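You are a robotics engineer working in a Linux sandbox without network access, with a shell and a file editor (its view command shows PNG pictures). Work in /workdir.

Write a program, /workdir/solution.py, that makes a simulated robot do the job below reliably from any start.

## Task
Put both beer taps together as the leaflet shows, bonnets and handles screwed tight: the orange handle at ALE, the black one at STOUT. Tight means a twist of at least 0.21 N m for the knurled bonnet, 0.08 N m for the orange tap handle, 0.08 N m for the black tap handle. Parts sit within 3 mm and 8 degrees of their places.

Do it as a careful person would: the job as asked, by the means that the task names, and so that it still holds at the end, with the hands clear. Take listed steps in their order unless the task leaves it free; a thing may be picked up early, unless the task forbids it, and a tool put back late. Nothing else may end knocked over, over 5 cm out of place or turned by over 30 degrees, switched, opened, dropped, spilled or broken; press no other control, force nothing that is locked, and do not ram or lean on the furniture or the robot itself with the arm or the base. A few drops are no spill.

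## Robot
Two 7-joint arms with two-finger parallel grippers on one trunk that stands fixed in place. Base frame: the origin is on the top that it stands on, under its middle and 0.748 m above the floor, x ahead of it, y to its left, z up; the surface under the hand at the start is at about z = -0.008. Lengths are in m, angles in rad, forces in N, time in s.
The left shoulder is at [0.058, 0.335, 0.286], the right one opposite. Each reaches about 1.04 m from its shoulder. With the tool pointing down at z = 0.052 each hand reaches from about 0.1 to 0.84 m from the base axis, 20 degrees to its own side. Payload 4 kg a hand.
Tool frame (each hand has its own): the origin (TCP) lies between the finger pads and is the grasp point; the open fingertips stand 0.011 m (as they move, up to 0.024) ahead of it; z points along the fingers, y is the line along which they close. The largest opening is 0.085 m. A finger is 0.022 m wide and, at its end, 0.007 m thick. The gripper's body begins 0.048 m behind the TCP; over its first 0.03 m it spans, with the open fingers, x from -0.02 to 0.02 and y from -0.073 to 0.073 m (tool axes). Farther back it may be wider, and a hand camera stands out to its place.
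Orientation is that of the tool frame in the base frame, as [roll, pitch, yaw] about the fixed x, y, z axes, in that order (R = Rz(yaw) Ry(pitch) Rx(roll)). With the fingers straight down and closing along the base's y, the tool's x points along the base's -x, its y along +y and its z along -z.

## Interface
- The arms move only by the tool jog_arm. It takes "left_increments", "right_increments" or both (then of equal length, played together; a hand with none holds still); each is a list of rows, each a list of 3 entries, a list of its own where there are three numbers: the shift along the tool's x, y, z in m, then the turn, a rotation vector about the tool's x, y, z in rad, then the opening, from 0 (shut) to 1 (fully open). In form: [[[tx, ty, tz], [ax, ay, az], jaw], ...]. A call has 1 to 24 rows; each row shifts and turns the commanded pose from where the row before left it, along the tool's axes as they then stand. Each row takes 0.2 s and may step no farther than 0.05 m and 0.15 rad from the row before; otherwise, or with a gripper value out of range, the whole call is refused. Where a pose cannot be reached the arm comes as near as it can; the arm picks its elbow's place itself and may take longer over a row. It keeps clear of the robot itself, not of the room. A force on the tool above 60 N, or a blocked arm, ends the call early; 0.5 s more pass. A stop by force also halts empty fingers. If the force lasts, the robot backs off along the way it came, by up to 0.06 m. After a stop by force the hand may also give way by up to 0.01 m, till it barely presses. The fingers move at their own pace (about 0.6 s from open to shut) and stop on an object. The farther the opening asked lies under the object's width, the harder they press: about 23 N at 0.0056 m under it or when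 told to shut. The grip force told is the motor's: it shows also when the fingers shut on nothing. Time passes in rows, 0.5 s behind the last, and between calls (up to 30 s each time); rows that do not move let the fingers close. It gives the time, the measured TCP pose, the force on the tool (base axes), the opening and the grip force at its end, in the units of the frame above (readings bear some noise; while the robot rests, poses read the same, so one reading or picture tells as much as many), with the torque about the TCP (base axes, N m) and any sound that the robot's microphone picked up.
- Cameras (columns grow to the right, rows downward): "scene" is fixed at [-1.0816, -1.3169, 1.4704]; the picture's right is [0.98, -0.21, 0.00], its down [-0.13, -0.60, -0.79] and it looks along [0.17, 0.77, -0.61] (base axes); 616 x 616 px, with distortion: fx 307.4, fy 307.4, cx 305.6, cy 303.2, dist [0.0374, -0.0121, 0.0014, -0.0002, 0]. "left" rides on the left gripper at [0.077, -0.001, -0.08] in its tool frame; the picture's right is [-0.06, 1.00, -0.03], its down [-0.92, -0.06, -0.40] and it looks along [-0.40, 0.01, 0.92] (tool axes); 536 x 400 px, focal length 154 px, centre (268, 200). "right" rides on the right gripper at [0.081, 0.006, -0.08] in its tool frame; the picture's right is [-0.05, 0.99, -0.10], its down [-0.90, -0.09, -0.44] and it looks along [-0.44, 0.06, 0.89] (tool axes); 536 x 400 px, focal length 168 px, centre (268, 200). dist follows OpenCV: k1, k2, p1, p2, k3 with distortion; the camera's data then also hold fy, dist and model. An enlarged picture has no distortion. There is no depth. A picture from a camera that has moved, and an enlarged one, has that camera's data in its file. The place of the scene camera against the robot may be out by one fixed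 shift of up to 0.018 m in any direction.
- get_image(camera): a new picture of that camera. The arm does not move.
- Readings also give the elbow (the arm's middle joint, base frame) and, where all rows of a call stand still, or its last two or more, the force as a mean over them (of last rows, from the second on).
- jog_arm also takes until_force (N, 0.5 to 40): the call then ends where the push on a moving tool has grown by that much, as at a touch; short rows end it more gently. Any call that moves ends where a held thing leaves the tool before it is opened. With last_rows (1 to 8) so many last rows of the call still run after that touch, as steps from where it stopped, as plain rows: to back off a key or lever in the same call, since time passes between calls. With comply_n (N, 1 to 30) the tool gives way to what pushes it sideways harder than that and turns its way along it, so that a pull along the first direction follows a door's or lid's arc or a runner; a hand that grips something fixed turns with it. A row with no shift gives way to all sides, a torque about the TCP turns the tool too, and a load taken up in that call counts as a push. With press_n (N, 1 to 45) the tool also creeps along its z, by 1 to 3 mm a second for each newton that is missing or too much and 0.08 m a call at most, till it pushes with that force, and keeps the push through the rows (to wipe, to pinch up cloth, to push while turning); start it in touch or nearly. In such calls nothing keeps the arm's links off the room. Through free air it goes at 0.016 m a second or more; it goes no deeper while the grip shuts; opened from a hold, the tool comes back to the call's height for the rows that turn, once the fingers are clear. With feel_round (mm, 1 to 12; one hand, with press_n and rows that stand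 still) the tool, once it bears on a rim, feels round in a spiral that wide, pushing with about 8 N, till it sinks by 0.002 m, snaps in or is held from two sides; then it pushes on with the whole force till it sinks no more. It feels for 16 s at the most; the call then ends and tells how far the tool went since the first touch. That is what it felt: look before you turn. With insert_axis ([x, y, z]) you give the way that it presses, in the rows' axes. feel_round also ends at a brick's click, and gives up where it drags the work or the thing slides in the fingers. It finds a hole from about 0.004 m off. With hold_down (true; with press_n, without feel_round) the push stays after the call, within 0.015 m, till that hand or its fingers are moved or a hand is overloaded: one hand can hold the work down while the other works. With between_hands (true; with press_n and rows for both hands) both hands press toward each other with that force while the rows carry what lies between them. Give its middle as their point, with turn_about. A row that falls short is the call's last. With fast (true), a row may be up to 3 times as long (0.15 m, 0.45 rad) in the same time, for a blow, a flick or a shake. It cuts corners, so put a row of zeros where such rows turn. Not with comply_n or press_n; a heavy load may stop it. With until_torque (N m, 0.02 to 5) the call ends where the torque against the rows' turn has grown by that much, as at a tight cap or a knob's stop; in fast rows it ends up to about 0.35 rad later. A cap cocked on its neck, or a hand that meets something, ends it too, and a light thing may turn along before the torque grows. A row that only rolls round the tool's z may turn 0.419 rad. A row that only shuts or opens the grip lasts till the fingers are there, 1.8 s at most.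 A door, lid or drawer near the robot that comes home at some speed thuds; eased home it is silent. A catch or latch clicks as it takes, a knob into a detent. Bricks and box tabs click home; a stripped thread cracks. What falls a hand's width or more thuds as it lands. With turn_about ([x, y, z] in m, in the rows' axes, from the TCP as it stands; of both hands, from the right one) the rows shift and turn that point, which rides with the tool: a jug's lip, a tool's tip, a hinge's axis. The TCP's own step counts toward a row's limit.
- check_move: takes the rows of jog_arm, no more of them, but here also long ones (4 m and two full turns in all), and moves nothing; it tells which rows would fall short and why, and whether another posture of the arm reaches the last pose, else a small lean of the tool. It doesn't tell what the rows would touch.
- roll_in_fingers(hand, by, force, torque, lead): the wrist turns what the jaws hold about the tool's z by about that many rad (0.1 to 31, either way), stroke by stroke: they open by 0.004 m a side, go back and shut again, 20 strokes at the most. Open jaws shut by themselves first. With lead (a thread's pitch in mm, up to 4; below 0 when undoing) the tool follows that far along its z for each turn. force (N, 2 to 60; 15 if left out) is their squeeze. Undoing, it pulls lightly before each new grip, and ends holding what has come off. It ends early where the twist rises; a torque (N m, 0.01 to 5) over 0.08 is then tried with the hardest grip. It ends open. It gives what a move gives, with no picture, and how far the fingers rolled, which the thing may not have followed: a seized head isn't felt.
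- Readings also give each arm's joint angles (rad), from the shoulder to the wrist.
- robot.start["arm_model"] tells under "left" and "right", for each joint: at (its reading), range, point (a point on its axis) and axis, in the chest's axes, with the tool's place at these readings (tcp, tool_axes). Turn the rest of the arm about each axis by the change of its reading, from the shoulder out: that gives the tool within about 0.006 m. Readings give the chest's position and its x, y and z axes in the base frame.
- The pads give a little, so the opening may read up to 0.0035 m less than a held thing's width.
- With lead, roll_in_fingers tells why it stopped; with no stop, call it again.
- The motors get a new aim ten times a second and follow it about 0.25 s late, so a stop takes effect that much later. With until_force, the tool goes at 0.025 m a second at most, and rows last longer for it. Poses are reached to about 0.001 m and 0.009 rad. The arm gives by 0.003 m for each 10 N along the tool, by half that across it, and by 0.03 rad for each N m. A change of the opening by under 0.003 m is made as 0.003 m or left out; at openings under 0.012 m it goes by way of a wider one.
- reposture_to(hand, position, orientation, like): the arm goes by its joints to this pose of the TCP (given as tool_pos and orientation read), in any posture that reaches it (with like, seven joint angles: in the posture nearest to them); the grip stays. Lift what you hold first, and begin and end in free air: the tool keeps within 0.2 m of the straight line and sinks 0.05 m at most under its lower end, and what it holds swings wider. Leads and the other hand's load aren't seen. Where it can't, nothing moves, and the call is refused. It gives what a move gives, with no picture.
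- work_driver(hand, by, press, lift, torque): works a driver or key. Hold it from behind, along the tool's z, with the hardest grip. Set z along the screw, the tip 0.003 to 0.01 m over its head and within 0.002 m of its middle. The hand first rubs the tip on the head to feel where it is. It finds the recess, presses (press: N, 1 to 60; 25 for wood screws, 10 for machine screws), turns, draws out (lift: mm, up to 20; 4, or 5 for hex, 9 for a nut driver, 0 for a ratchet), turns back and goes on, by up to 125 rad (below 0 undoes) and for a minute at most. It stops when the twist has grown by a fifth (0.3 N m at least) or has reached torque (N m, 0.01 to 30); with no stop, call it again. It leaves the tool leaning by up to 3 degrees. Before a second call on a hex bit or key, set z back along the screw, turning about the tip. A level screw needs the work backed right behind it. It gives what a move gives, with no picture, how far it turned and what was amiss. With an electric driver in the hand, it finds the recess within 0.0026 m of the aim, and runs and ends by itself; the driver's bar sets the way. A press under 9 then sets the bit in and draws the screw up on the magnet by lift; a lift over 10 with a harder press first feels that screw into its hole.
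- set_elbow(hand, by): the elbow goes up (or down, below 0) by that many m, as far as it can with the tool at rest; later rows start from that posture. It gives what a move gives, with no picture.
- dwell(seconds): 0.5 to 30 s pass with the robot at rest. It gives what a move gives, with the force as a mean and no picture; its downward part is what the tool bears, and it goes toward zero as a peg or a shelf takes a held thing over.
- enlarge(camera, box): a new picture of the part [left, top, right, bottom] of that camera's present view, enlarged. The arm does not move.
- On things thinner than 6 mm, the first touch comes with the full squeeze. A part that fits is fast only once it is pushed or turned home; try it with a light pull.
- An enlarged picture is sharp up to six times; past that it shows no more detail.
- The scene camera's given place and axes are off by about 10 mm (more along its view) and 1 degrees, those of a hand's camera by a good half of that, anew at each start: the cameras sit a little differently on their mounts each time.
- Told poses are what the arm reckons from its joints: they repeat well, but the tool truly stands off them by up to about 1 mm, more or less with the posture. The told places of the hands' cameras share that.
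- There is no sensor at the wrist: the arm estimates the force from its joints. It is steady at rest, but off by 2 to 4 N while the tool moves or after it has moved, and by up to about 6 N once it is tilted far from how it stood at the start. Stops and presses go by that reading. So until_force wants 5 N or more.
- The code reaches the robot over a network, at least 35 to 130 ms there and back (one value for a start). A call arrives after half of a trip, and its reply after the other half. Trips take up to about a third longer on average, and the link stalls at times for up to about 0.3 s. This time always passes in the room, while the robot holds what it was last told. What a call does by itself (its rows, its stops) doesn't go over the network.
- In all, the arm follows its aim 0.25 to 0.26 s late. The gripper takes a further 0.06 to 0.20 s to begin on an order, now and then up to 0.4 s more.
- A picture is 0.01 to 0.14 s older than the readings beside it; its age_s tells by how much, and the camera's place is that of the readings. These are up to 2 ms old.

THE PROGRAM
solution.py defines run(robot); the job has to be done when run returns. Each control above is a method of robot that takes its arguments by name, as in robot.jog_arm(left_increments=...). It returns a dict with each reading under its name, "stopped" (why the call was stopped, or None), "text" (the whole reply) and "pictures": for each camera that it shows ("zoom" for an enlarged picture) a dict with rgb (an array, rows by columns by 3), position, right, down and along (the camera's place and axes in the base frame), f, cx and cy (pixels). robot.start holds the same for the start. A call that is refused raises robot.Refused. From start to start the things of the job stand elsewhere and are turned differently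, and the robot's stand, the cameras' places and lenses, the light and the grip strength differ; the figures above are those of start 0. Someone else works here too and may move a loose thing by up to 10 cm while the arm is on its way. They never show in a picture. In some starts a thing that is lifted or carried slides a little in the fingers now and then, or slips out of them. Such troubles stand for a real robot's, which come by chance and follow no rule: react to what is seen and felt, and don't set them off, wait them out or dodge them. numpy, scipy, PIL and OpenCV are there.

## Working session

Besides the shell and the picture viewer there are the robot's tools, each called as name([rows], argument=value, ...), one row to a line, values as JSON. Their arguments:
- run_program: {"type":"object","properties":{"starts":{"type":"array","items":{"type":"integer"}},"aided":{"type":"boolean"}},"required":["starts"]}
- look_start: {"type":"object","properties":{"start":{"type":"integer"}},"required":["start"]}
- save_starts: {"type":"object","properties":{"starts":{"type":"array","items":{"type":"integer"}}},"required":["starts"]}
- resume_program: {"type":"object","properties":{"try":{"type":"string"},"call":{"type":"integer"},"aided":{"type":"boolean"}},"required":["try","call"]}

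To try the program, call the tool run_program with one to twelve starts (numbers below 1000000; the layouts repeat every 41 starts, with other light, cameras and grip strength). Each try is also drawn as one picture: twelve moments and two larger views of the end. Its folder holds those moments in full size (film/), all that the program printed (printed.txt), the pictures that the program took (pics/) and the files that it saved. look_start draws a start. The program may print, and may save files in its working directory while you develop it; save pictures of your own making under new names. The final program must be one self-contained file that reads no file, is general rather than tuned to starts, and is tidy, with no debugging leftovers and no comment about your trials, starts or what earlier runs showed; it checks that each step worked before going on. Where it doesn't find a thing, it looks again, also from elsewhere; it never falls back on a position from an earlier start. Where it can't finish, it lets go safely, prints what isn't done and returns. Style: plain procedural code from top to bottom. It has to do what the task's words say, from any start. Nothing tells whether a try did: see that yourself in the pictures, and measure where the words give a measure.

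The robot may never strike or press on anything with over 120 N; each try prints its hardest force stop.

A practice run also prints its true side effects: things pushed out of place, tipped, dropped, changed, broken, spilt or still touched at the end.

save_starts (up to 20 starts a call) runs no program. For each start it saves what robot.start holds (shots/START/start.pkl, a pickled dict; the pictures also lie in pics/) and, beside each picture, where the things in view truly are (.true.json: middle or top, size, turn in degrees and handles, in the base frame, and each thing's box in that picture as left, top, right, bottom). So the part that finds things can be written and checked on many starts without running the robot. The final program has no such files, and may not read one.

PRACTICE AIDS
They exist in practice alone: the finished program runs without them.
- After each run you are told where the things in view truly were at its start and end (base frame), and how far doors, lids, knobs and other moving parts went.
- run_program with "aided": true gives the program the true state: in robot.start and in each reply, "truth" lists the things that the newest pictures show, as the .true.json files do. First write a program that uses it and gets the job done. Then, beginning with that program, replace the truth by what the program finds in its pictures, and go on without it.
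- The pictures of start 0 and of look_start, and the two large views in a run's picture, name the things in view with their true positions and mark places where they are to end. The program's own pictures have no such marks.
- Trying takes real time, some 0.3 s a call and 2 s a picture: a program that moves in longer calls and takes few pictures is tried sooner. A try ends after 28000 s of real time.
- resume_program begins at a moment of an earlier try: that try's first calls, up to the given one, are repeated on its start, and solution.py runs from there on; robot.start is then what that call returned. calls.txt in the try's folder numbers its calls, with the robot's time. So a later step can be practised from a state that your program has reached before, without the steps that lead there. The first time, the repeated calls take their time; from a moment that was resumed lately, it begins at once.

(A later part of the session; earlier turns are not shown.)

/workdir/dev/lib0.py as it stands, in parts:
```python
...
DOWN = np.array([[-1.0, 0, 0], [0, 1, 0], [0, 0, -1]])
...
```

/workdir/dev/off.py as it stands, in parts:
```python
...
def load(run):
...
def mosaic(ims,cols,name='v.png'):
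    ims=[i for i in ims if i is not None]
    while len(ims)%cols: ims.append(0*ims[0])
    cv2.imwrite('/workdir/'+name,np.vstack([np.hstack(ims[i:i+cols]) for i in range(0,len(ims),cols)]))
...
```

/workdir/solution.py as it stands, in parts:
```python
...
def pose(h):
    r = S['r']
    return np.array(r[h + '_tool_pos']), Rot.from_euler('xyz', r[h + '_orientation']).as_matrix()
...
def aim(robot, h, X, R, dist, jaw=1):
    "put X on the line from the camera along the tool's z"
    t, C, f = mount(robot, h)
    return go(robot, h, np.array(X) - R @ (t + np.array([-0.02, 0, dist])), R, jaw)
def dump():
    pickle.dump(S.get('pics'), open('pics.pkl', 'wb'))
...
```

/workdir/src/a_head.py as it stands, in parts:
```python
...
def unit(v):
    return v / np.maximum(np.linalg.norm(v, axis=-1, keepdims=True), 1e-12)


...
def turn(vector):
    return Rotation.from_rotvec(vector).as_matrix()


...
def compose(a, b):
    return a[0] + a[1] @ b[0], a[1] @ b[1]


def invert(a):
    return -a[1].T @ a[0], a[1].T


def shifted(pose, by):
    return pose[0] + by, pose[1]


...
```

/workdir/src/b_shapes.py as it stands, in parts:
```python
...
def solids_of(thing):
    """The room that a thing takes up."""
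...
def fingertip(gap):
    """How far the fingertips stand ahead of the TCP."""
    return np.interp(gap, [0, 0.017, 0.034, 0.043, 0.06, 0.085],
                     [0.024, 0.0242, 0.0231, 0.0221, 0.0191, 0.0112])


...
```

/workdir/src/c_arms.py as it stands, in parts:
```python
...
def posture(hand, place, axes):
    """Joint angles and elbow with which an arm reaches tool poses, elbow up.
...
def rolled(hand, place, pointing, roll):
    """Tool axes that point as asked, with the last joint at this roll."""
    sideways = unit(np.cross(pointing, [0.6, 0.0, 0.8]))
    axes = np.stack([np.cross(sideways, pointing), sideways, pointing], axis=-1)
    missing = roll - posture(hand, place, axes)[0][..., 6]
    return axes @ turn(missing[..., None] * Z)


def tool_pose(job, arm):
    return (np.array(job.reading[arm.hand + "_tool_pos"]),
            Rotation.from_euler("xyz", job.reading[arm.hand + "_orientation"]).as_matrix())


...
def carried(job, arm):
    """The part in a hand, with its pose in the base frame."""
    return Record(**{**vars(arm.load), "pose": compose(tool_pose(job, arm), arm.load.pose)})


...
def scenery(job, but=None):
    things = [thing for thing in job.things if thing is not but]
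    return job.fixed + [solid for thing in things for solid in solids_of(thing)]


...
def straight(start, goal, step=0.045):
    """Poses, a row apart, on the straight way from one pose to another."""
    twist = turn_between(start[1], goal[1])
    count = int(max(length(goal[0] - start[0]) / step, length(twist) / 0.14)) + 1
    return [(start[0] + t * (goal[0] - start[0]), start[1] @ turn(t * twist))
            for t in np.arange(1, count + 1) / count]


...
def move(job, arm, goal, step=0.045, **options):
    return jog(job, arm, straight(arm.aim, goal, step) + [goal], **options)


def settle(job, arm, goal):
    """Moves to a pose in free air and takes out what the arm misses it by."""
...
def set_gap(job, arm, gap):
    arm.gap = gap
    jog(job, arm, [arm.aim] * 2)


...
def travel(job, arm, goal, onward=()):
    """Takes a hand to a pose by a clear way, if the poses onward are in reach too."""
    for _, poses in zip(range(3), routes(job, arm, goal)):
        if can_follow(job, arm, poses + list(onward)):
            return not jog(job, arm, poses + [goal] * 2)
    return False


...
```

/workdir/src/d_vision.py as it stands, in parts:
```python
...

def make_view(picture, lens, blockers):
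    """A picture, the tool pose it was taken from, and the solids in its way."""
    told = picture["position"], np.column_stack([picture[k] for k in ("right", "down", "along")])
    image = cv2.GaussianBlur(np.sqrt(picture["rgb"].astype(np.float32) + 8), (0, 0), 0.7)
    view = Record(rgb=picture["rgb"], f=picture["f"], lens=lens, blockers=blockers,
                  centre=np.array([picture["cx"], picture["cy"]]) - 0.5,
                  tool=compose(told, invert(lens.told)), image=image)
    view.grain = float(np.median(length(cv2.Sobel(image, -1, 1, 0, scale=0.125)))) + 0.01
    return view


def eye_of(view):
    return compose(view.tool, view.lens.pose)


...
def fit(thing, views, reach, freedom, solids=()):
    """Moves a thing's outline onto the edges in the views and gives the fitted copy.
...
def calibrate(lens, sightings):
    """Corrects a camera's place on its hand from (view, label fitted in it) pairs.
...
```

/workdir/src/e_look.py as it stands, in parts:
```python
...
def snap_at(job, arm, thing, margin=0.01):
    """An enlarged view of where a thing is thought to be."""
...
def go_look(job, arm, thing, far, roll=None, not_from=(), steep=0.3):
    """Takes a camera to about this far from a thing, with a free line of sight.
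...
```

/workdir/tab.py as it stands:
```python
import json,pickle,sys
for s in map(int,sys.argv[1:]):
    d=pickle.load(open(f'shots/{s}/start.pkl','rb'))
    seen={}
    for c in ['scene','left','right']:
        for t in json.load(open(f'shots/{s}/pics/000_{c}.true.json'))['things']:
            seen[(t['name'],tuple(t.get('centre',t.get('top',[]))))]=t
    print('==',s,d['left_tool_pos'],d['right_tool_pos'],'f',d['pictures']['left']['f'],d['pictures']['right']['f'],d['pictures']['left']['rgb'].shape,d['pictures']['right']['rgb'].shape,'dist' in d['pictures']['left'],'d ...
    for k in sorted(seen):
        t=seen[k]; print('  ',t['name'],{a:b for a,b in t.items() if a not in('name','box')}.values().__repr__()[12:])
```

View /workdir/start0/pics/000_right.png

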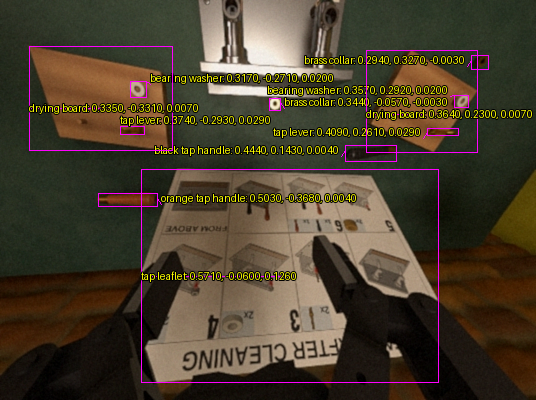

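```bash
cd /workdir; ls runs runs/005_start0/pics runs/006_start0/pics 2>/dev/null | head -80; cat dev/mos.py; python3 tab.py 0
```

```text
runs:
002_start1
004_start0
005_start0
006_start0
007_start0
007_start1
007_start2
007_start3
008_start2
009_start2

runs/005_start0/pics:
000_left.json
000_left.png
000_right.json
000_right.png
000_scene.json
000_scene.png
004_zoom.json
004_zoom.png
006_zoom.json
006_zoom.png
007_zoom.json
007_zoom.png
009_zoom.json
009_zoom.png
010_zoom.json
010_zoom.png
011_zoom.json
011_zoom.png
015_zoom.json
015_zoom.png
016_zoom.json
016_zoom.png
020_zoom.json
020_zoom.png
024_right.json
024_right.png
025_zoom.json
025_zoom.png
027_zoom.json
027_zoom.png
028_zoom.json
028_zoom.png
032_zoom.json
032_zoom.png
033_zoom.json
033_zoom.png

runs/006_start0/pics:
000_left.json
000_left.png
000_right.json
000_right.png
000_scene.json
000_scene.png
import sys,cv2,numpy as np
# usage: mos.py out cols scale flip files...
out,cols,sc,flip=sys.argv[1],int(sys.argv[2]),float(sys.argv[3]),int(sys.argv[4])
ims=[]
for f in sys.argv[5:]:
    im=cv2.imread(f)
    if flip: im=im[::-1,::-1]
    im=cv2.resize(im,(int(536*sc),int(400*sc)),interpolation=cv2.INTER_AREA if sc<1 else cv2.INTER_CUBIC)
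    cv2.putText(im,f.split('/')[-1][:-4],(3,12),0,0.4,(0,255,255),1)
    ims.append(im)
while len(ims)%cols: ims.append(0*ims[0])
cv2.imwrite(out,np.vstack([np.hstack(ims[i:i+cols]) for i in range(0,len(ims),cols)]))
== 0 [0.4901, 0.2349, 0.3258] [0.4452, -0.1153, 0.2726] f 153.9 168.0 (400, 536, 3) (400, 536, 3) False False
   bearing washer [[0.317, -0.271, 0.02], [0.02, 0.02, 0.005], -116.0, 0, [0.018, 0.023]])
   bearing washer [[0.357, 0.292, 0.02], [0.02, 0.02, 0.005], -117.0, 0, [0.018, 0.023]])
   black tap handle [[0.444, 0.143, 0.004], [0.027, 0.027, 0.105], -170.0, 88, [-0.015, 0.023]])
   brass collar [[0.294, 0.327, -0.003], [0.018, 0.018, 0.01], 1.0, 0, [-0.008, 0.002]])
   brass collar [[0.344, -0.057, -0.003], [0.018, 0.018, 0.01], -145.0, 0, [-0.008, 0.002]])
   drying board [[0.335, -0.331, 0.007], [0.169, 0.12, 0.03], -102.0, 0, [-0.008, 0.022]])
   drying board [[0.364, 0.23, 0.007], [0.169, 0.12, 0.03], -112.0, 0, [-0.008, 0.022]])
   knurled bonnet [[0.185, 0.22, 0.0], [0.03, 0.03, 0.017], -23.0, 0, [-0.008, 0.009]])
   orange tap handle [[0.503, -0.368, 0.004], [0.027, 0.027, 0.105], -4.0, 88, [-0.015, 0.022]])
   tap leaflet [[0.571, -0.06, 0.126], [0.424, 0.195, 0.268], -97.0, 0, [-0.008, 0.26]])
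   tap lever [[0.374, -0.293, 0.029], [0.014, 0.014, 0.06], 78.0, 0, [-0.001, 0.058]])
   tap lever [[0.409, 0.261, 0.029], [0.014, 0.014, 0.06], 68.0, 0, [-0.001, 0.058]])
```

```bash
cd /workdir; python3 dev/mos.py v.png 4 0.7 1 runs/005_start0/pics/0{04,06,07,09,10,11,15,16,20,27,32,33}_zoom.png
```

```text
(no output)
```

View /workdir/v.png

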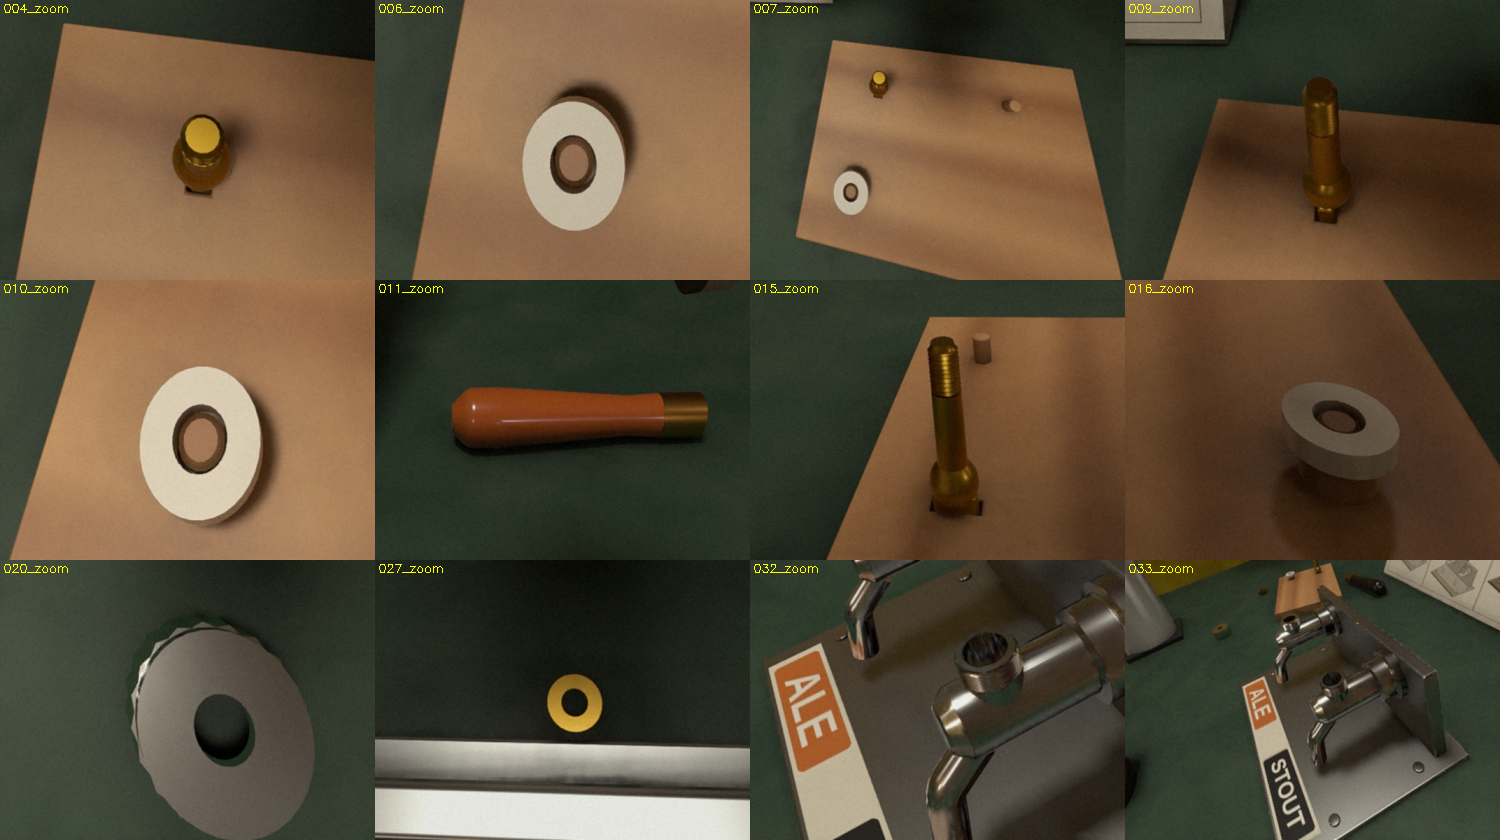

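```bash
cd /workdir; cat > dev/build.sh <<'E'
#!/bin/sh
# sh dev/build.sh [dev files...] -> solution.py
cd /workdir
cat src/*.py "$@" > solution.py
python3 -c "import ast;ast.parse(open('/workdir/solution.py').read())" && wc -l solution.py
E
cat > dev/spy.py <<'E'


# ================= development harness
import pickle, time, traceback, sys
np.set_printoptions(precision=4, suppress=True, linewidth=200)
SPY = Record(calls=0, file=None, truth={}, views=[], job=None, t0=time.process_time(), clock=0)
def log(*a):
    if SPY.file is None: SPY.file = open('log.txt', 'w')
    SPY.file.write('[%d %.0f cpu%.0f] ' % (SPY.calls, SPY.clock, time.process_time() - SPY.t0) + ' '.join(str(x) for x in a) + '\n'); SPY.file.flush()
class Spy:
    def __init__(s, robot): s.r = robot; s.start = robot.start; s.Refused = robot.Refused
    def __getattr__(s, name):
        def call(**kw):
            SPY.calls += 1
            short = {k: (len(v) if 'increments' in k else np.round(v, 3).tolist() if isinstance(v, (list, float)) else v) for k, v in kw.items()}
            try: r = getattr(s.r, name)(**kw)
            except s.Refused as e:
                log('  REFUSED', name, short, e); raise
            SPY.clock = r.get('clock', SPY.clock)
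            if 'truth' in r and r['truth']: SPY.last_truth = r['truth']
            if name == 'check_move':
                if 'fall short' in r['text']: log('  check', r['text'][:260].replace('\n', ' '))
            elif name not in ('enlarge', 'get_image'):
                h = kw.get('hand') or ('left' if 'left_increments' in kw else 'right')
                extra = [l for l in r['text'].split('\n') if l and not l.startswith(('left_', 'right_', 'chest', 'clock'))]
                log('  .', name, short, 'p', r[h + '_tool_pos'], 'F', r[h + '_wrist_force'], 'M', r[h + '_moment'], 'gap', r[h + '_finger_gap'], r[h + '_gripper_force'], '|', ' '.join(extra)[:400])
            return r
        return call
_make_view = make_view
def make_view(picture, lens, blockers):
    v = _make_view(picture, lens, blockers); v.call = SPY.calls
    SPY.views.append(dict(call=SPY.calls, f=v.f, centre=v.centre, tool=v.tool, lens=lens, blockers=blockers, truth=getattr(SPY, 'last_truth', None)))
    return v
def checkpoint(job, name=''):
    def strip(x, memo):
        if id(x) in memo: return memo[id(x)]
        if isinstance(x, Record):
            y = memo[id(x)] = Record()
            for k, v in vars(x).items():
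                if k not in ('robot', 'image', 'rgb'): setattr(y, k, strip(v, memo))
            return y
        if isinstance(x, (list, tuple)): return type(x)(strip(v, memo) for v in x)
        if isinstance(x, dict): return {k: strip(v, memo) for k, v in x.items()}
        return x
    pickle.dump(strip(job, {}), open('state%d.pkl' % SPY.calls, 'wb')); log('CHECKPOINT', SPY.calls, name)
def show(t):
    a = t.pose[1]
    return '%s p %s z %s yaw %.1f size %.3f score %.2f seen %.1f' % (t.kind, (t.pose[0] * 1000).round(1), a[:, 2].round(3), np.degrees(np.arctan2(a[1, 0], a[0, 0])), t.size * 1000, getattr(t, 'score', 0), getattr(t, 'seen', 0))
def truths(*names):
    return [(t['name'], t['centre'], t.get('yaw'), t.get('tilt')) for t in getattr(SPY, 'last_truth', []) if any(n in t['name'] for n in names)]
def run(robot):
    robot = Spy(robot)
    try:
        if 'STATE' in globals():
            import base64
            job = pickle.loads(base64.b64decode(STATE)); job.robot = robot; SPY.calls = STATE_CALL
        else:
            job = new_job(robot)
        SPY.job = job
        test(job)
    except Exception:
        log(traceback.format_exc()); print(traceback.format_exc())
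    pickle.dump(SPY.views, open('views.pkl', 'wb'))
    if SPY.job: checkpoint(SPY.job, 'end')
E
cat > dev/state.py <<'E'
import sys,base64
# state.py run call -> dev/_state.py
import glob
d=glob.glob(f'/workdir/runs/{sys.argv[1]}_*')[0]
open('/workdir/dev/_state.py','w').write('\nSTATE=%r\nSTATE_CALL=%s\n'%(base64.b64encode(open(f'{d}/state{sys.argv[2]}.pkl','rb').read()).decode(),sys.argv[2]))
E
cat > src/y_job.py <<'E'
# ---------------------------------------------------------------- the job

def new_job(robot):
    job = Record(robot=robot, reading=robot.start, arms={}, things=[], keep_out=[],
                 fixed=list(ROBOT_BODY), taps=[])
    for hand in HANDS:
        arm = job.arms[hand] = Record(hand=hand, gap=WIDEST, load=None, parked=False)
        arm.aim = tool_pose(job, arm)
        picture = robot.start["pictures"][hand]
        told = compose(invert(arm.aim), camera_pose(picture))
        arm.lens = Record(told=told, pose=told, f=picture["f"],
                          frame=np.array(picture["rgb"].shape[1::-1], float))
    return job


E
python3 - <<'E'
import re
s=open('/workdir/src/d_vision.py').read()
s=s.replace('''def make_view(picture, lens, blockers):
    """A picture, the tool pose it was taken from, and the solids in its way."""
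    told = picture["position"], np.column_stack([picture[k] for k in ("right", "down", "along")])
''','''def camera_pose(picture):
    return picture["position"], np.column_stack([picture[k] for k in ("right", "down", "along")])


def make_view(picture, lens, blockers):
    """A picture, the tool pose it was taken from, and the solids in its way."""
''').replace("tool=compose(told, invert(lens.told))","tool=compose(camera_pose(picture), invert(lens.told))")
open('/workdir/src/d_vision.py','w').write(s)
E
cat > dev/e1.py <<'E'
def test(job):
    job.fixed.append(box(BASE, (-300, -900, -60), (1000, 900, -8)))
    job.fixed.append(box((np.array([0.571, -0.06, 0]), turn(np.radians(-97) * Z)), (-212, -60, 0), (212, 98, 262)))
    job.fixed.append(box((np.array([0.571, -0.06, 0]), turn(np.radians(-97) * Z)), (-212, -98, 0), (212, 98, 100)))
    label = Record(kind='label', pose=(np.array([0.191, -0.052, -0.003]), turn(-0.076 * Z)), size=MM)
    stand = Record(kind='stand', pose=label.pose, size=MM); job.things.append(stand)
    for arm in job.arms.values():
        use(job, arm)
        views = []
        for roll, far, steep in ((2.4, .2, .15), (1.2, .24, .55), (0, .2, .3), (-1.2, .24, .55), (-2.4, .2, .15)):
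            ok = go_look(job, arm, label, far, roll=roll, steep=steep, not_from=[unit(eye_of(v)[0] - label.pose[0]) for v in views])
            log('look', ok, arm.aim[0], job.reading[arm.hand + '_joint angles'], posture(arm.hand, *arm.aim)[0])
            views.append(snap_at(job, arm, label, 0.02))
        for it in range(2):
            S = []
            for v in views:
                u = fit(label, [v], 0.012 if it == 0 else 0.003, [.01, .01, .01, 0, 0, .1, 0], solids_of(stand))
                u = fit(u, [v], 0.002, [.01, .01, .01, 0.02, 0.02, .1, 0], solids_of(stand)); S.append((v, u))
            label = calibrate(arm.lens, S)
            log(show(label), label.misfit, [round(u.score, 2) for _, u in S], compose(invert(arm.lens.told), arm.lens.pose)[0])
        stand.pose, stand.size = label.pose, label.size
        arm.necks = []
        for n in NECKS:
            neck = Record(kind='neck', pose=compose(stand.pose, (n * stand.size, np.eye(3))), size=stand.size)
            views = []
            for k in range(2):
                ok = go_look(job, arm, neck, 0.13, steep=0.55, not_from=[unit(eye_of(v)[0] - neck.pose[0]) for v in views])
                views.append(snap_at(job, arm, neck))
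            neck = fit(neck, views, 0.003, [.003, .003, .003, 0, 0, 0, 0])
            log(ok, show(neck), compose(invert(stand.pose), neck.pose)[0] / stand.size)
            arm.necks.append(neck)
E
sh dev/build.sh dev/spy.py dev/e1.py
```

```text
886 solution.py
```

run_program(starts=[0], aided=true)

```text
start 0: the program ran to its end; ended at 93 s after 62 calls; force stops 0; side effects: none; picture: runs/010_start0/film.png
truly, at the start (base frame, m): tap lever middle [0.409, 0.261, 0.029], turned 68.0 degrees; bearing washer middle [0.357, 0.292, 0.02], turned -117.0 degrees; brass collar middle [0.294, 0.327, -0.003], turned 1.0 degrees; tap lever middle [0.374, -0.293, 0.029], turned 78.0 degrees; bearing washer middle [0.317, -0.271, 0.02], turned -116.0 degrees; brass collar middle [0.344, -0.057, -0.003], turned -145.0 degrees; knurled bonnet middle [0.185, 0.22, 0.0], turned -23.0 degrees; orange tap handle middle [0.503, -0.368, 0.004], turned -4.0 degrees; black tap handle middle [0.444, 0.143, 0.004], turned -170.0 degrees; tap leaflet middle [0.571, -0.06, 0.126], turned -97.0 degrees; drying board middle [0.364, 0.23, 0.007], turned -112.0 degrees; drying board middle [0.335, -0.331, 0.007], turned -102.0 degrees
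truly, at the end (base frame, m): tap lever middle [0.409, 0.261, 0.029], turned 68.0 degrees; bearing washer middle [0.357, 0.292, 0.02], turned -117.0 degrees; brass collar middle [0.294, 0.327, -0.003], turned 1.0 degrees; tap lever middle [0.374, -0.293, 0.029], turned 78.0 degrees; bearing washer middle [0.317, -0.271, 0.02], turned -116.0 degrees; brass collar middle [0.344, -0.057, -0.003], turned -145.0 degrees; knurled bonnet middle [0.185, 0.22, 0.0], turned -23.0 degrees; orange tap handle middle [0.503, -0.368, 0.004], turned -4.0 degrees; knurled bonnet middle [0.151, -0.272, 0.0], turned -36.0 degrees; black tap handle middle [0.444, 0.143, 0.004], turned -170.0 degrees; drying board middle [0.335, -0.331, 0.007], turned -102.0 degrees; tap leaflet middle [0.571, -0.06, 0.126], turned -97.0 degrees; drying board middle [0.364, 0.23, 0.007], turned -112.0 degrees
```

```bash
cd /workdir; cut -c1-260 runs/010_start0/log.txt
```

```text
[2 3 cpu0]   . jog_arm {'right_increments': 10} p [0.3298, -0.2496, 0.4001] F [2.5, -0.7, 1.6] M [0.25, 0.37, 0.09] gap 0.0852 0.0 | right joints allow a turn about the tool's z of: [5.585, -0.524]
[3 11 cpu0]   . reposture_to {'hand': 'right', 'position': [0.47, -0.33, 0.8], 'like': [0.0, -0.364, 0.0, 1.319, -0.0, 0.814, -0.0], 'orientation': [3.142, -1.373, 0.0]} p [0.4698, -0.3301, 0.8003] F [1.1, -1.0, 4.2] M [0.24, 0.5, 0.41] gap 0.0852 0.1 | 
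[5 15 cpu0]   . jog_arm {'left_increments': 15} p [0.2628, -0.0465, 0.1162] F [0.5, -0.3, 0.2] M [-0.07, 0.18, -0.18] gap 0.0852 0.0 | left joints allow a turn about the tool's z of: [1.745, -6.283]
[5 15 cpu0] look True [ 0.2635 -0.0468  0.1167] [0.468, 0.749, -0.965, 1.826, 0.738, 0.981, 1.733] [1.0757 0.5191 0.     1.8495 0.     0.773  2.415 ]
[8 18 cpu1]   . jog_arm {'left_increments': 13} p [0.2482, -0.1268, 0.1235] F [0.3, 1.6, 1.2] M [-0.32, 0.22, -0.14] gap 0.0852 0.0 | left joints allow a turn about the tool's z of: [2.618, -5.061]
[8 18 cpu1] look True [ 0.2486 -0.127   0.1236] [0.78, 0.735, -0.67, 1.592, 0.522, 1.0, 0.834] [1.1794 0.6267 0.     1.6076 0.     0.9073 1.2641]
[11 23 cpu1]   . jog_arm {'left_increments': 16} p [0.2195, 0.0138, 0.107] F [-0.7, -0.7, -0.1] M [0.1, -0.07, -0.11] gap 0.0852 0.0 | left joints allow a turn about the tool's z of: [4.363, -3.84]
[11 23 cpu1] look True [0.2199 0.0135 0.1068] [0.85, 0.44, -0.323, 2.091, 0.22, 0.641, -0.272] [ 1.1029  0.416   0.      2.0979  0.      0.6277 -0.0557]
[14 29 cpu1]   . jog_arm {'left_increments': 24} p [0.2677, -0.0066, 0.1231] F [0.4, 0.9, 1.0] M [-0.12, -0.06, -0.15] gap 0.0852 0.2 | left joints allow a turn about the tool's z of: [6.283, -1.92]
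[15 30 cpu1]   . jog_arm {'left_increments': 1} p [0.2677, -0.0066, 0.123] F [0.5, 1.0, 0.8] M [-0.11, -0.03, -0.16] gap 0.0852 0.0 | left joints allow a turn about the tool's z of: [6.283, -1.92]
[15 30 cpu1] look True [ 0.2684 -0.0074  0.1225] [1.012, 0.321, 0.098, 2.292, -0.621, 0.237, -1.738] [ 0.9376  0.3266  0.      2.2845 -0.4873  0.2202 -1.8739]
[18 33 cpu1]   . jog_arm {'left_increments': 11} p [0.0936, -0.0838, 0.1067] F [1.1, -0.1, 0.3] M [-0.11, 0.25, -0.13] gap 0.0852 0.1 | left joints allow a turn about the tool's z of: [6.283, -1.222]
[18 33 cpu1] look True [ 0.0947 -0.0848  0.1068] [1.738, 0.529, 0.354, 1.913, -0.262, 0.747, -2.278] [ 1.4873  0.5168  0.      1.9002  0.      0.7246 -2.5345]
[19 33 cpu2] label p [190.7 -51.9  -4.4] z [0. 0. 1.] yaw -4.6 size 0.999 score 0.00 seen 0.0 0.7194226620851925 [0.0, np.float64(0.15), np.float64(0.16), 0.0, 0.0] [ 0.     -0.0012  0.0012]
[19 33 cpu2] label p [190.6 -52.3  -9.4] z [0. 0. 1.] yaw -5.6 size 1.004 score 0.00 seen 0.0 1.6155982325490632 [np.float64(0.55), np.float64(0.13), np.float64(0.15), 0.0, 0.0] [ 0.0011 -0.0054  0.0056]
[21 37 cpu2]   . jog_arm {'left_increments': 10} p [0.3088, -0.0431, 0.1158] F [-1.7, -0.2, -0.3] M [-0.01, -0.21, -0.03] gap 0.0852 0.1 | left joints allow a turn about the tool's z of: [6.283, -1.745]
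[24 39 cpu2]   . jog_arm {'left_increments': 7} p [0.2183, -0.0432, 0.116] F [1.6, 0.1, 0.3] M [-0.03, 0.18, -0.03] gap 0.0852 0.2 | left joints allow a turn about the tool's z of: [6.283, -0.873]
[25 39 cpu2] True neck p [264.3   1.1  74.9] z [ 0. -0.  1.] yaw -5.6 size 1.004 score 0.20 seen 2.0 [67.8815 60.0644 84.0547]
[27 42 cpu3]   . jog_arm {'left_increments': 8} p [0.2968, -0.1617, 0.1159] F [-0.8, 0.8, 1.0] M [-0.12, -0.07, 0.02] gap 0.0852 0.0 | left joints allow a turn about the tool's z of: [6.283, -1.222]
[30 45 cpu3]   . jog_arm {'left_increments': 7} p [0.1901, -0.1482, 0.1273] F [-0.1, 0.1, -0.6] M [-0.07, 0.05, -0.08] gap 0.0852 0.1 | left joints allow a turn about the tool's z of: [6.283, -1.222]
[31 45 cpu3] True neck p [ 251.9 -118.8   73.9] z [-0. -0.  1.] yaw -5.6 size 1.004 score 0.19 seen 2.0 [ 67.1259 -60.0906  83.0298]
[33 49 cpu3]   . jog_arm {'left_increments': 17} p [0.3289, 0.2506, 0.4004] F [-0.3, -0.2, 1.1] M [-0.03, -0.06, -0.14] gap 0.0852 0.0 | left joints allow a turn about the tool's z of: [6.283, -0.873]
[34 56 cpu3]   . reposture_to {'hand': 'left', 'position': [0.47, 0.33, 0.8], 'like': [-0.0, -0.364, -0.0, 1.319, 0.0, 0.814, 0.0], 'orientation': [3.142, -1.373, 0.0]} p [0.4697, 0.3298, 0.8001] F [1.0, 0.6, 0.1] M [-0.06, -0.69, -0.07] gap 0.0852 0.0 | 
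[35 59 cpu3]   . reposture_to {'hand': 'right', 'position': [0.33, -0.25, 0.4], 'like': [0.288, -0.078, 0.0, 1.635, -0.0, 1.584, 0.014], 'orientation': [3.142, 0.0, 0.302]} p [0.3297, -0.2497, 0.4003] F [0.4, 1.2, 2.1] M [0.15, 0.18, 0.0] gap 0.0852 0.1 | 
[37 64 cpu3]   . jog_arm {'right_increments': 16} p [0.1305, 0.007, 0.1109] F [-0.5, -0.7, 1.9] M [0.31, -0.04, 0.02] gap 0.0852 0.1 | right joints allow a turn about the tool's z of: [1.571, -6.283]
[37 64 cpu3] look True [0.13   0.0059 0.1108] [1.302, 0.393, -0.077, 2.122, 0.054, 0.628, -2.466] [-1.3653  0.3883  0.      2.1286 -0.      0.6246  2.4125]
[40 67 cpu3]   . jog_arm {'right_increments': 10} p [0.2266, 0.0447, 0.118] F [-1.1, -0.7, 0.0] M [0.21, -0.09, 0.02] gap 0.0852 0.0 | right joints allow a turn about the tool's z of: [2.269, -5.76]
[40 67 cpu3] look True [0.2256 0.0442 0.1177] [0.97, 0.501, -0.248, 1.904, 0.173, 0.754, -1.667] [-1.154   0.4846  0.      1.9117  0.      0.7453  1.5031]
[43 72 cpu4]   . jog_arm {'right_increments': 19} p [0.1095, -0.059, 0.1154] F [0.2, -0.8, 1.9] M [0.28, -0.04, 0.09] gap 0.0852 0.0 | right joints allow a turn about the tool's z of: [3.84, -4.538]
[43 72 cpu4] look True [ 0.1087 -0.0598  0.1155] [0.757, 0.625, -0.798, 2.016, 0.351, 1.028, -0.367] [-1.3199  0.4753  0.      2.0348  0.0777  0.9772 -0.1311]
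[46 76 cpu4]   . jog_arm {'right_increments': 13} p [0.2384, 0.033, 0.1026] F [-0.4, 0.7, 1.2] M [0.03, -0.01, 0.12] gap 0.0852 0.0 | right joints allow a turn about the tool's z of: [5.236, -2.793]
[46 76 cpu4] look True [0.2377 0.0319 0.1026] [0.586, 0.965, -0.986, 1.56, 0.654, 1.389, 0.719] [-1.1179  0.7146  0.      1.5894 -0.0049  1.1876 -1.3229]
[49 79 cpu4]   . jog_arm {'right_increments': 11} p [0.2715, -0.1267, 0.1003] F [0.6, 0.4, 1.1] M [0.0, 0.04, 0.1] gap 0.0852 0.0 | right joints allow a turn about the tool's z of: [6.283, -2.094]
[49 79 cpu4] look True [ 0.2713 -0.1273  0.1009] [-0.12, 0.805, -1.353, 2.26, 1.012, 0.976, 1.264] [-0.7645  0.3324  0.      2.2916 -0.      0.5176 -2.3771]
[50 79 cpu5] label p [191.2 -51.8  -3.4] z [0. 0. 1.] yaw -4.3 size 0.996 score 0.00 seen 0.0 0.3867294111222093 [np.float64(0.89), np.float64(0.88), np.float64(0.85), np.float64(0.89), np.float64(0.85)] [ 0.0011 -0.0002  0.0058]
[50 79 cpu5] label p [191.2 -51.8  -3.3] z [0. 0. 1.] yaw -4.3 size 0.996 score 0.00 seen 0.0 0.36673222552072005 [np.float64(0.89), np.float64(0.88), np.float64(0.85), np.float64(0.89), np.float64(0.85)] [ 0.0011 -0.0003  0.0057]
[52 83 cpu5]   . jog_arm {'right_increments': 10} p [0.3184, 0.0144, 0.12] F [-1.4, 1.1, 0.5] M [-0.22, -0.2, -0.02] gap 0.0852 0.1 | right joints allow a turn about the tool's z of: [5.585, -2.618]
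[55 86 cpu6]   . jog_arm {'right_increments': 7} p [0.2751, -0.0655, 0.1201] F [-1.1, 1.2, 1.3] M [-0.12, -0.11, 0.05] gap 0.0852 0.1 | right joints allow a turn about the tool's z of: [6.283, -2.443]
[56 86 cpu6] True neck p [262.3   0.8  80.8] z [-0. -0.  1.] yaw -4.3 size 0.996 score 0.68 seen 2.0 [67.2046 57.9479 84.4906]
[58 90 cpu6]   . jog_arm {'right_increments': 16} p [0.2916, -0.1568, 0.1195] F [-1.7, -0.4, 0.0] M [0.29, -0.37, 0.08] gap 0.0852 0.1 | right joints allow a turn about the tool's z of: [5.411, -3.84]
[61 93 cpu6]   . jog_arm {'right_increments': 7} p [0.1859, -0.1403, 0.1313] F [0.6, 0.3, 1.0] M [0.09, 0.2, 0.06] gap 0.0852 0.0 | right joints allow a turn about the tool's z of: [3.142, -4.887]
[62 93 cpu6] True neck p [ 253.7 -114.2   81.1] z [ 0. -0.  1.] yaw -4.3 size 0.996 score 0.71 seen 2.0 [ 67.2312 -57.7999  84.7381]
[62 93 cpu6] CHECKPOINT 62 end
```

View /workdir/runs/010_start0/film.png

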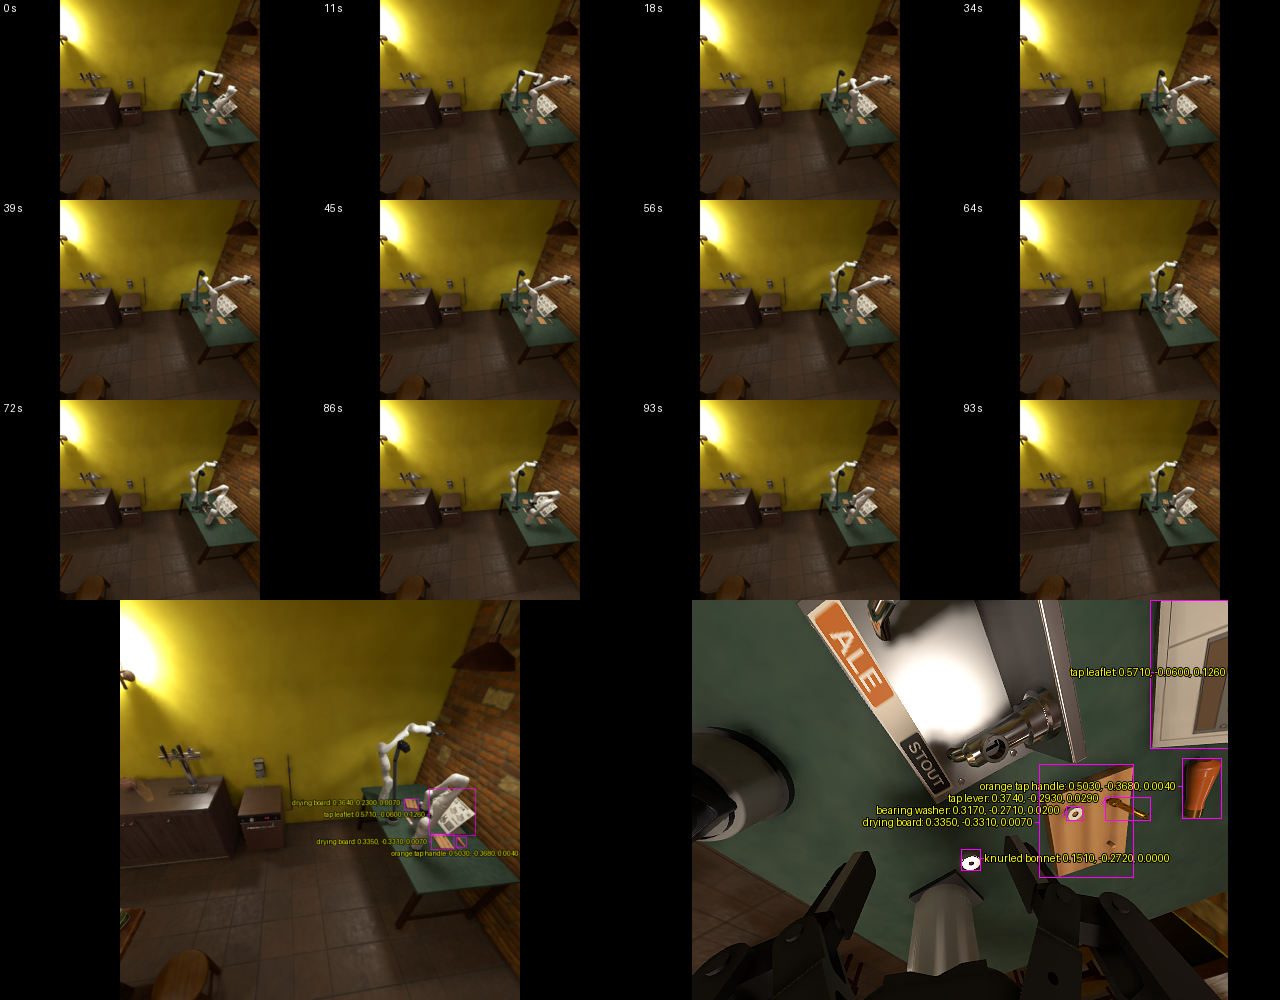

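```bash
cd /workdir; ls -l --time-style=full-iso runs/010_start0 runs/010_start0/pics | cut -c30- | head -30; python3 dev/mos.py v.png 3 0.7 1 runs/010_start0/pics/0{06,09,12,16,19,38}_zoom.png
```

```text
80 1970-01-01 00:00:00.000000000 +0000 calls.txt
96 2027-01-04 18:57:24.730432875 +0000 film
47 1970-01-01 00:00:00.000000000 +0000 film.png
04 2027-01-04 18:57:19.139512642 +0000 log.txt
96 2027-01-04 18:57:19.054793518 +0000 pics
 0 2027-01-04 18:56:16.978395406 +0000 printed.txt
48 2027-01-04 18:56:16.697690464 +0000 solution.py
02 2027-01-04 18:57:19.139512642 +0000 state62.pkl
27 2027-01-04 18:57:19.135394836 +0000 views.pkl



97 1970-01-01 00:00:00.000000000 +0000 000_left.json
06 1970-01-01 00:00:00.000000000 +0000 000_left.png
98 1970-01-01 00:00:00.000000000 +0000 000_right.json
89 1970-01-01 00:00:00.000000000 +0000 000_right.png
78 1970-01-01 00:00:00.000000000 +0000 000_scene.json
31 1970-01-01 00:00:00.000000000 +0000 000_scene.png
97 1970-01-01 00:00:00.000000000 +0000 007_zoom.json
38 1970-01-01 00:00:00.000000000 +0000 007_zoom.png
97 1970-01-01 00:00:00.000000000 +0000 011_zoom.json
04 1970-01-01 00:00:00.000000000 +0000 011_zoom.png
01 1970-01-01 00:00:00.000000000 +0000 014_zoom.json
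46 1970-01-01 00:00:00.000000000 +0000 014_zoom.png
98 1970-01-01 00:00:00.000000000 +0000 019_zoom.json
38 1970-01-01 00:00:00.000000000 +0000 019_zoom.png
03 1970-01-01 00:00:00.000000000 +0000 022_zoom.json
31 1970-01-01 00:00:00.000000000 +0000 022_zoom.png[ WARN:0@0.014] global loadsave.cpp:275 findDecoder imread_('runs/010_start0/pics/006_zoom.png'): can't open/read file: check file path/integrity
Traceback (most recent call last):
  File "/workdir/dev/mos.py", line 7, in <module>
    if flip: im=im[::-1,::-1]
                ~~^^^^^^^^^^^
TypeError: 'NoneType' object is not subscriptable
```

View /workdir/v.png

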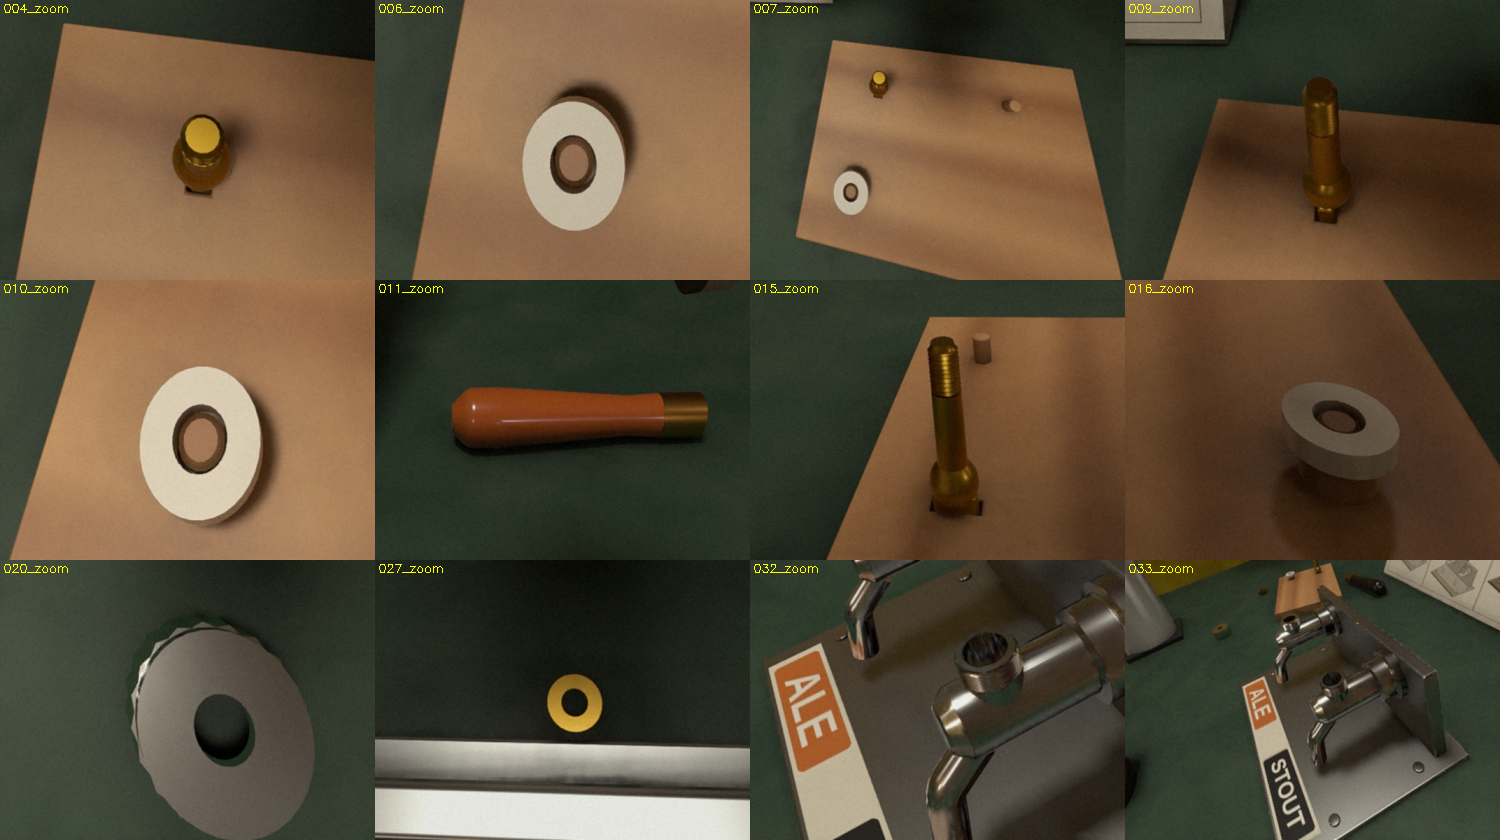

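```bash
cd /workdir; cat >> dev/off.py <<'E'
def rundir(n):
    n=str(n)
    return glob.glob(f'/workdir/runs/{n}' if '_' in n else f'/workdir/runs/{int(n):03d}_*')[0]
class Views:
    def __init__(s,n):
        s.d=rundir(n);s.V=pickle.load(open(s.d+'/views.pkl','rb'))
        s.files=sorted([f for f in glob.glob(s.d+'/pics/*.png') if '/000_' not in f],key=lambda f:int(os.path.basename(f).split('_')[0]))[-len(s.V):]
        s.calls=[v['call'] for v in s.V]
    def __len__(s): return len(s.V)
    def __getitem__(s,i):
        d=s.V[i];rgb=cv2.imread(s.files[i])[...,::-1].copy();eye=compose(d['tool'],d['lens'].told)
        v=make_view(dict(rgb=rgb,f=d['f'],cx=d['centre'][0]+.5,cy=d['centre'][1]+.5,position=eye[0],right=eye[1][:,0],down=eye[1][:,1],along=eye[1][:,2]),d['lens'],d['blockers'])
        v.call=d['call'];v.truth=d.get('truth');return v
    def at(s,c): return s[s.calls.index(c)]
def state(n,c=None):
    fs=glob.glob(rundir(n)+'/state*.pkl')
    f=max(fs,key=lambda f:int(f.split('state')[-1][:-4])) if c is None else rundir(n)+f'/state{c}.pkl'
    return pickle.load(open(f,'rb'))
def show(t):
    a = t.pose[1]
    return '%s p %s z %s yaw %.1f size %.3f score %.2f seen %.1f' % (t.kind, (t.pose[0] * 1000).round(1), a[:, 2].round(3), np.degrees(np.arctan2(a[1, 0], a[0, 0])), t.size * 1000, getattr(t, 'score', 0), getattr(t, 'seen', 0))
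E
cat > dev/pics.py <<'E'
# pics.py run cols scale [calls... | a-b]
from off import *
V=Views(sys.argv[1]);cols,sc=int(sys.argv[2]),float(sys.argv[3]);C=[]
for a in sys.argv[4:] or ['0-99999']:
    lo,hi=(a.split('-')*2)[:2];C+=[c for c in V.calls if int(lo)<=c<=int(hi)]
ims=[]
for c in C:
    im=cv2.imread(V.files[V.calls.index(c)])[::-1,::-1]
    im=cv2.resize((255*(im/255.)**0.7).astype(np.uint8),(int(536*sc),int(400*sc)),interpolation=cv2.INTER_AREA)
    cv2.putText(im,str(c),(3,12),0,0.45,(0,255,255),1);ims.append(im)
mosaic(ims,cols)
E
cat > dev/q.py <<'E'
from off import *
V=Views(10);views=[V[i] for i in range(5)];lens=views[0].lens;lens.pose=lens.told
label = Record(kind='label', pose=(np.array([0.191, -0.052, -0.003]), turn(-0.076 * Z)), size=MM)
for it in range(2):
    S=[]
    for v in views:
        u = fit(label, [v], 0.012 if it == 0 else 0.003, [.01, .01, .01, 0, 0, .1, 0])
        u = fit(u, [v], 0.002, [.01, .01, .01, 0.02, 0.02, .1, 0]); S.append((v, u));print(show(u))
    label=calibrate(lens,S);print(show(label),label.misfit,compose(invert(lens.told),lens.pose)[0])
E
python3 dev/q.py; head -12 runs/010_start0/calls.txt; tail -3 runs/010_start0/calls.txt
```

```text
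label p [188.6 -59.6  -7.9] z [-0.002  0.005  1.   ] yaw -4.7 size 1.000 score 0.88 seen 1.0
label p [196.8 -57.4  -8.8] z [-0.002  0.004  1.   ] yaw -4.7 size 1.000 score 0.89 seen 1.0
label p [196.7 -48.   -8.9] z [-0.008 -0.01   1.   ] yaw -4.8 size 1.000 score 0.89 seen 1.0
label p [184.  -51.9  -7. ] z [-0.003 -0.003  1.   ] yaw -5.1 size 1.000 score 0.89 seen 1.0
label p [184.3 -49.5  -9.7] z [ 0.019 -0.006  1.   ] yaw -4.6 size 1.000 score 0.90 seen 1.0
label p [190.8 -52.3  -3.1] z [0. 0. 1.] yaw -4.4 size 0.998 score 0.00 seen 0.0 0.3403530076582152 [ 0.0058  0.0023 -0.0044]
label p [190.8 -52.5  -2.8] z [-0.001 -0.005  1.   ] yaw -4.4 size 0.998 score 0.88 seen 1.0
label p [190.9 -52.3  -3. ] z [0.005 0.001 1.   ] yaw -4.4 size 0.998 score 0.89 seen 1.0
label p [190.7 -52.4  -3. ] z [-0.004 -0.001  1.   ] yaw -4.4 size 0.998 score 0.89 seen 1.0
label p [191.5 -51.5  -1.9] z [-0.01  -0.007  1.   ] yaw -4.6 size 0.998 score 0.89 seen 1.0
label p [191.  -52.3  -3.6] z [ 0.01  -0.007  1.   ] yaw -4.3 size 0.998 score 0.90 seen 1.0
label p [190.8 -52.3  -3.1] z [0. 0. 1.] yaw -4.4 size 0.998 score 0.00 seen 0.0 0.3257879507065974 [ 0.0057  0.0024 -0.0044]
1 0.2 s check_move
2 2.8 s jog_arm
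3 10.7 s reposture_to
4 11.1 s check_move
5 14.8 s jog_arm
6 14.9 s enlarge
7 15.3 s check_move
8 18.5 s jog_arm
9 18.6 s enlarge
10 19.1 s check_move
11 22.9 s jog_arm
12 23.0 s enlarge
60 90.5 s check_move
61 92.6 s jog_arm
62 92.7 s enlarge
```

```bash
cd /workdir; cat > dev/x0.py <<'E'
def inspect0(job, arm, part, n=2, far=0.13):
    views = []
    for k in range(n):
        ok = go_look(job, arm, part, far, steep=0.55, not_from=[unit(eye_of(v)[0] - part.pose[0]) for v in views])
        views.append(snap_at(job, arm, part))
    p = fit(part, views, 0.003, [.003, .003, .003, .03, .03, .03 * (part.kind in HANDLES), 0], scenery(job, part))
    log(ok, show(p), truths(part.kind.split()[0]))
    part.pose = p.pose
    return p
def down_axes(job, arm, place, roll=0.0):
    return rolled(arm.hand, place, -Z, roll)
def in_hand(job, arm):
    part = carried(job, arm)
    v = snap_at(job, arm, part, 0.015)
    p = fit(part, [v], 0.002, [.001, .001, .0003, .02, .02, 0, 0])
    log('in hand', show(p), 'was', arm.load.pose[0] * 1000, 'now', compose(invert(tool_pose(job, arm)), p.pose)[0] * 1000, truths(part.kind.split()[0]))
    return p
def pick0(job, arm, part, tipz, width, axes):
    place = part.pose[0] + (tipz + fingertip(width)) * Z
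    arm.gap = width + 0.016
    log('travel', travel(job, arm, (place + 0.05 * Z, axes)))
    settle(job, arm, (place, axes))
    set_gap(job, arm, 0)
    arm.load = Record(kind=part.kind, size=part.size, pose=compose(invert(tool_pose(job, arm)), part.pose))
    job.things.remove(part) if any(t is part for t in job.things) else 0
    move(job, arm, (place + 0.04 * Z, axes), 0.008)
    in_hand(job, arm)
E
cat > dev/e2.py <<'E'
def test(job):
    arm = job.arms['right']; size = 0.996 * MM
    for c, yaw in (((0.335, -0.331), -102), ((0.364, 0.23), -112)):
        job.things.append(Record(kind='board', pose=(np.array([*c, 0.010]), turn(np.radians(yaw) * Z)), size=size))
    lever = Record(kind='lever', pose=(np.array([0.374, -0.293, 0.029]), turn(np.radians(78 - 90) * Z)), size=size)
    inspect0(job, arm, lever)
    neck = arm.necks[1]
    axes = turn(np.radians(-12) * Z) @ DOWN
    pick0(job, arm, lever, 0.012, 0.008, axes)
    goal = compose((neck.pose[0] + (0.030 + 0.005) * Z, neck.pose[1]), invert(arm.load.pose))
    goal = goal[0], turn(np.radians(-4.3) * Z) @ DOWN
    log(travel(job, arm, shifted(goal, 0.02 * Z)))
    settle(job, arm, goal)
    in_hand(job, arm)
    checkpoint(job)
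    log(move(job, arm, shifted(goal, -0.04 * Z), 0.002, until_force=6))
    log('depth of tang end under neck top', (neck.pose[0][2] - carried(job, arm).pose[0][2] + 0.030) * 1000)
    in_hand(job, arm)
    jog(job, arm, [arm.aim] * 6, press_n=6)
    log('depth', (neck.pose[0][2] - carried(job, arm).pose[0][2] + 0.030) * 1000)
    a = arm.aim
    for w in (0.12, -0.12, 0.25, -0.25, 0):
        jog(job, arm, straight(arm.aim, (arm.aim[0], a[1] @ turn(w * Z))) + [(arm.aim[0], a[1] @ turn(w * Z))] * 2, press_n=6)
        log('w', w, 'depth', (neck.pose[0][2] - carried(job, arm).pose[0][2] + 0.030) * 1000)
    in_hand(job, arm)
    lever = carried(job, arm); arm.load = None
    set_gap(job, arm, 0.025)
    move(job, arm, shifted(arm.aim, 0.05 * Z))
    inspect0(job, arm, lever)
    job.lever = lever
E
python3 dev/state.py 010 62; sh dev/build.sh dev/spy.py dev/_state.py dev/x0.py dev/e2.py
```

```text
915 solution.py
```

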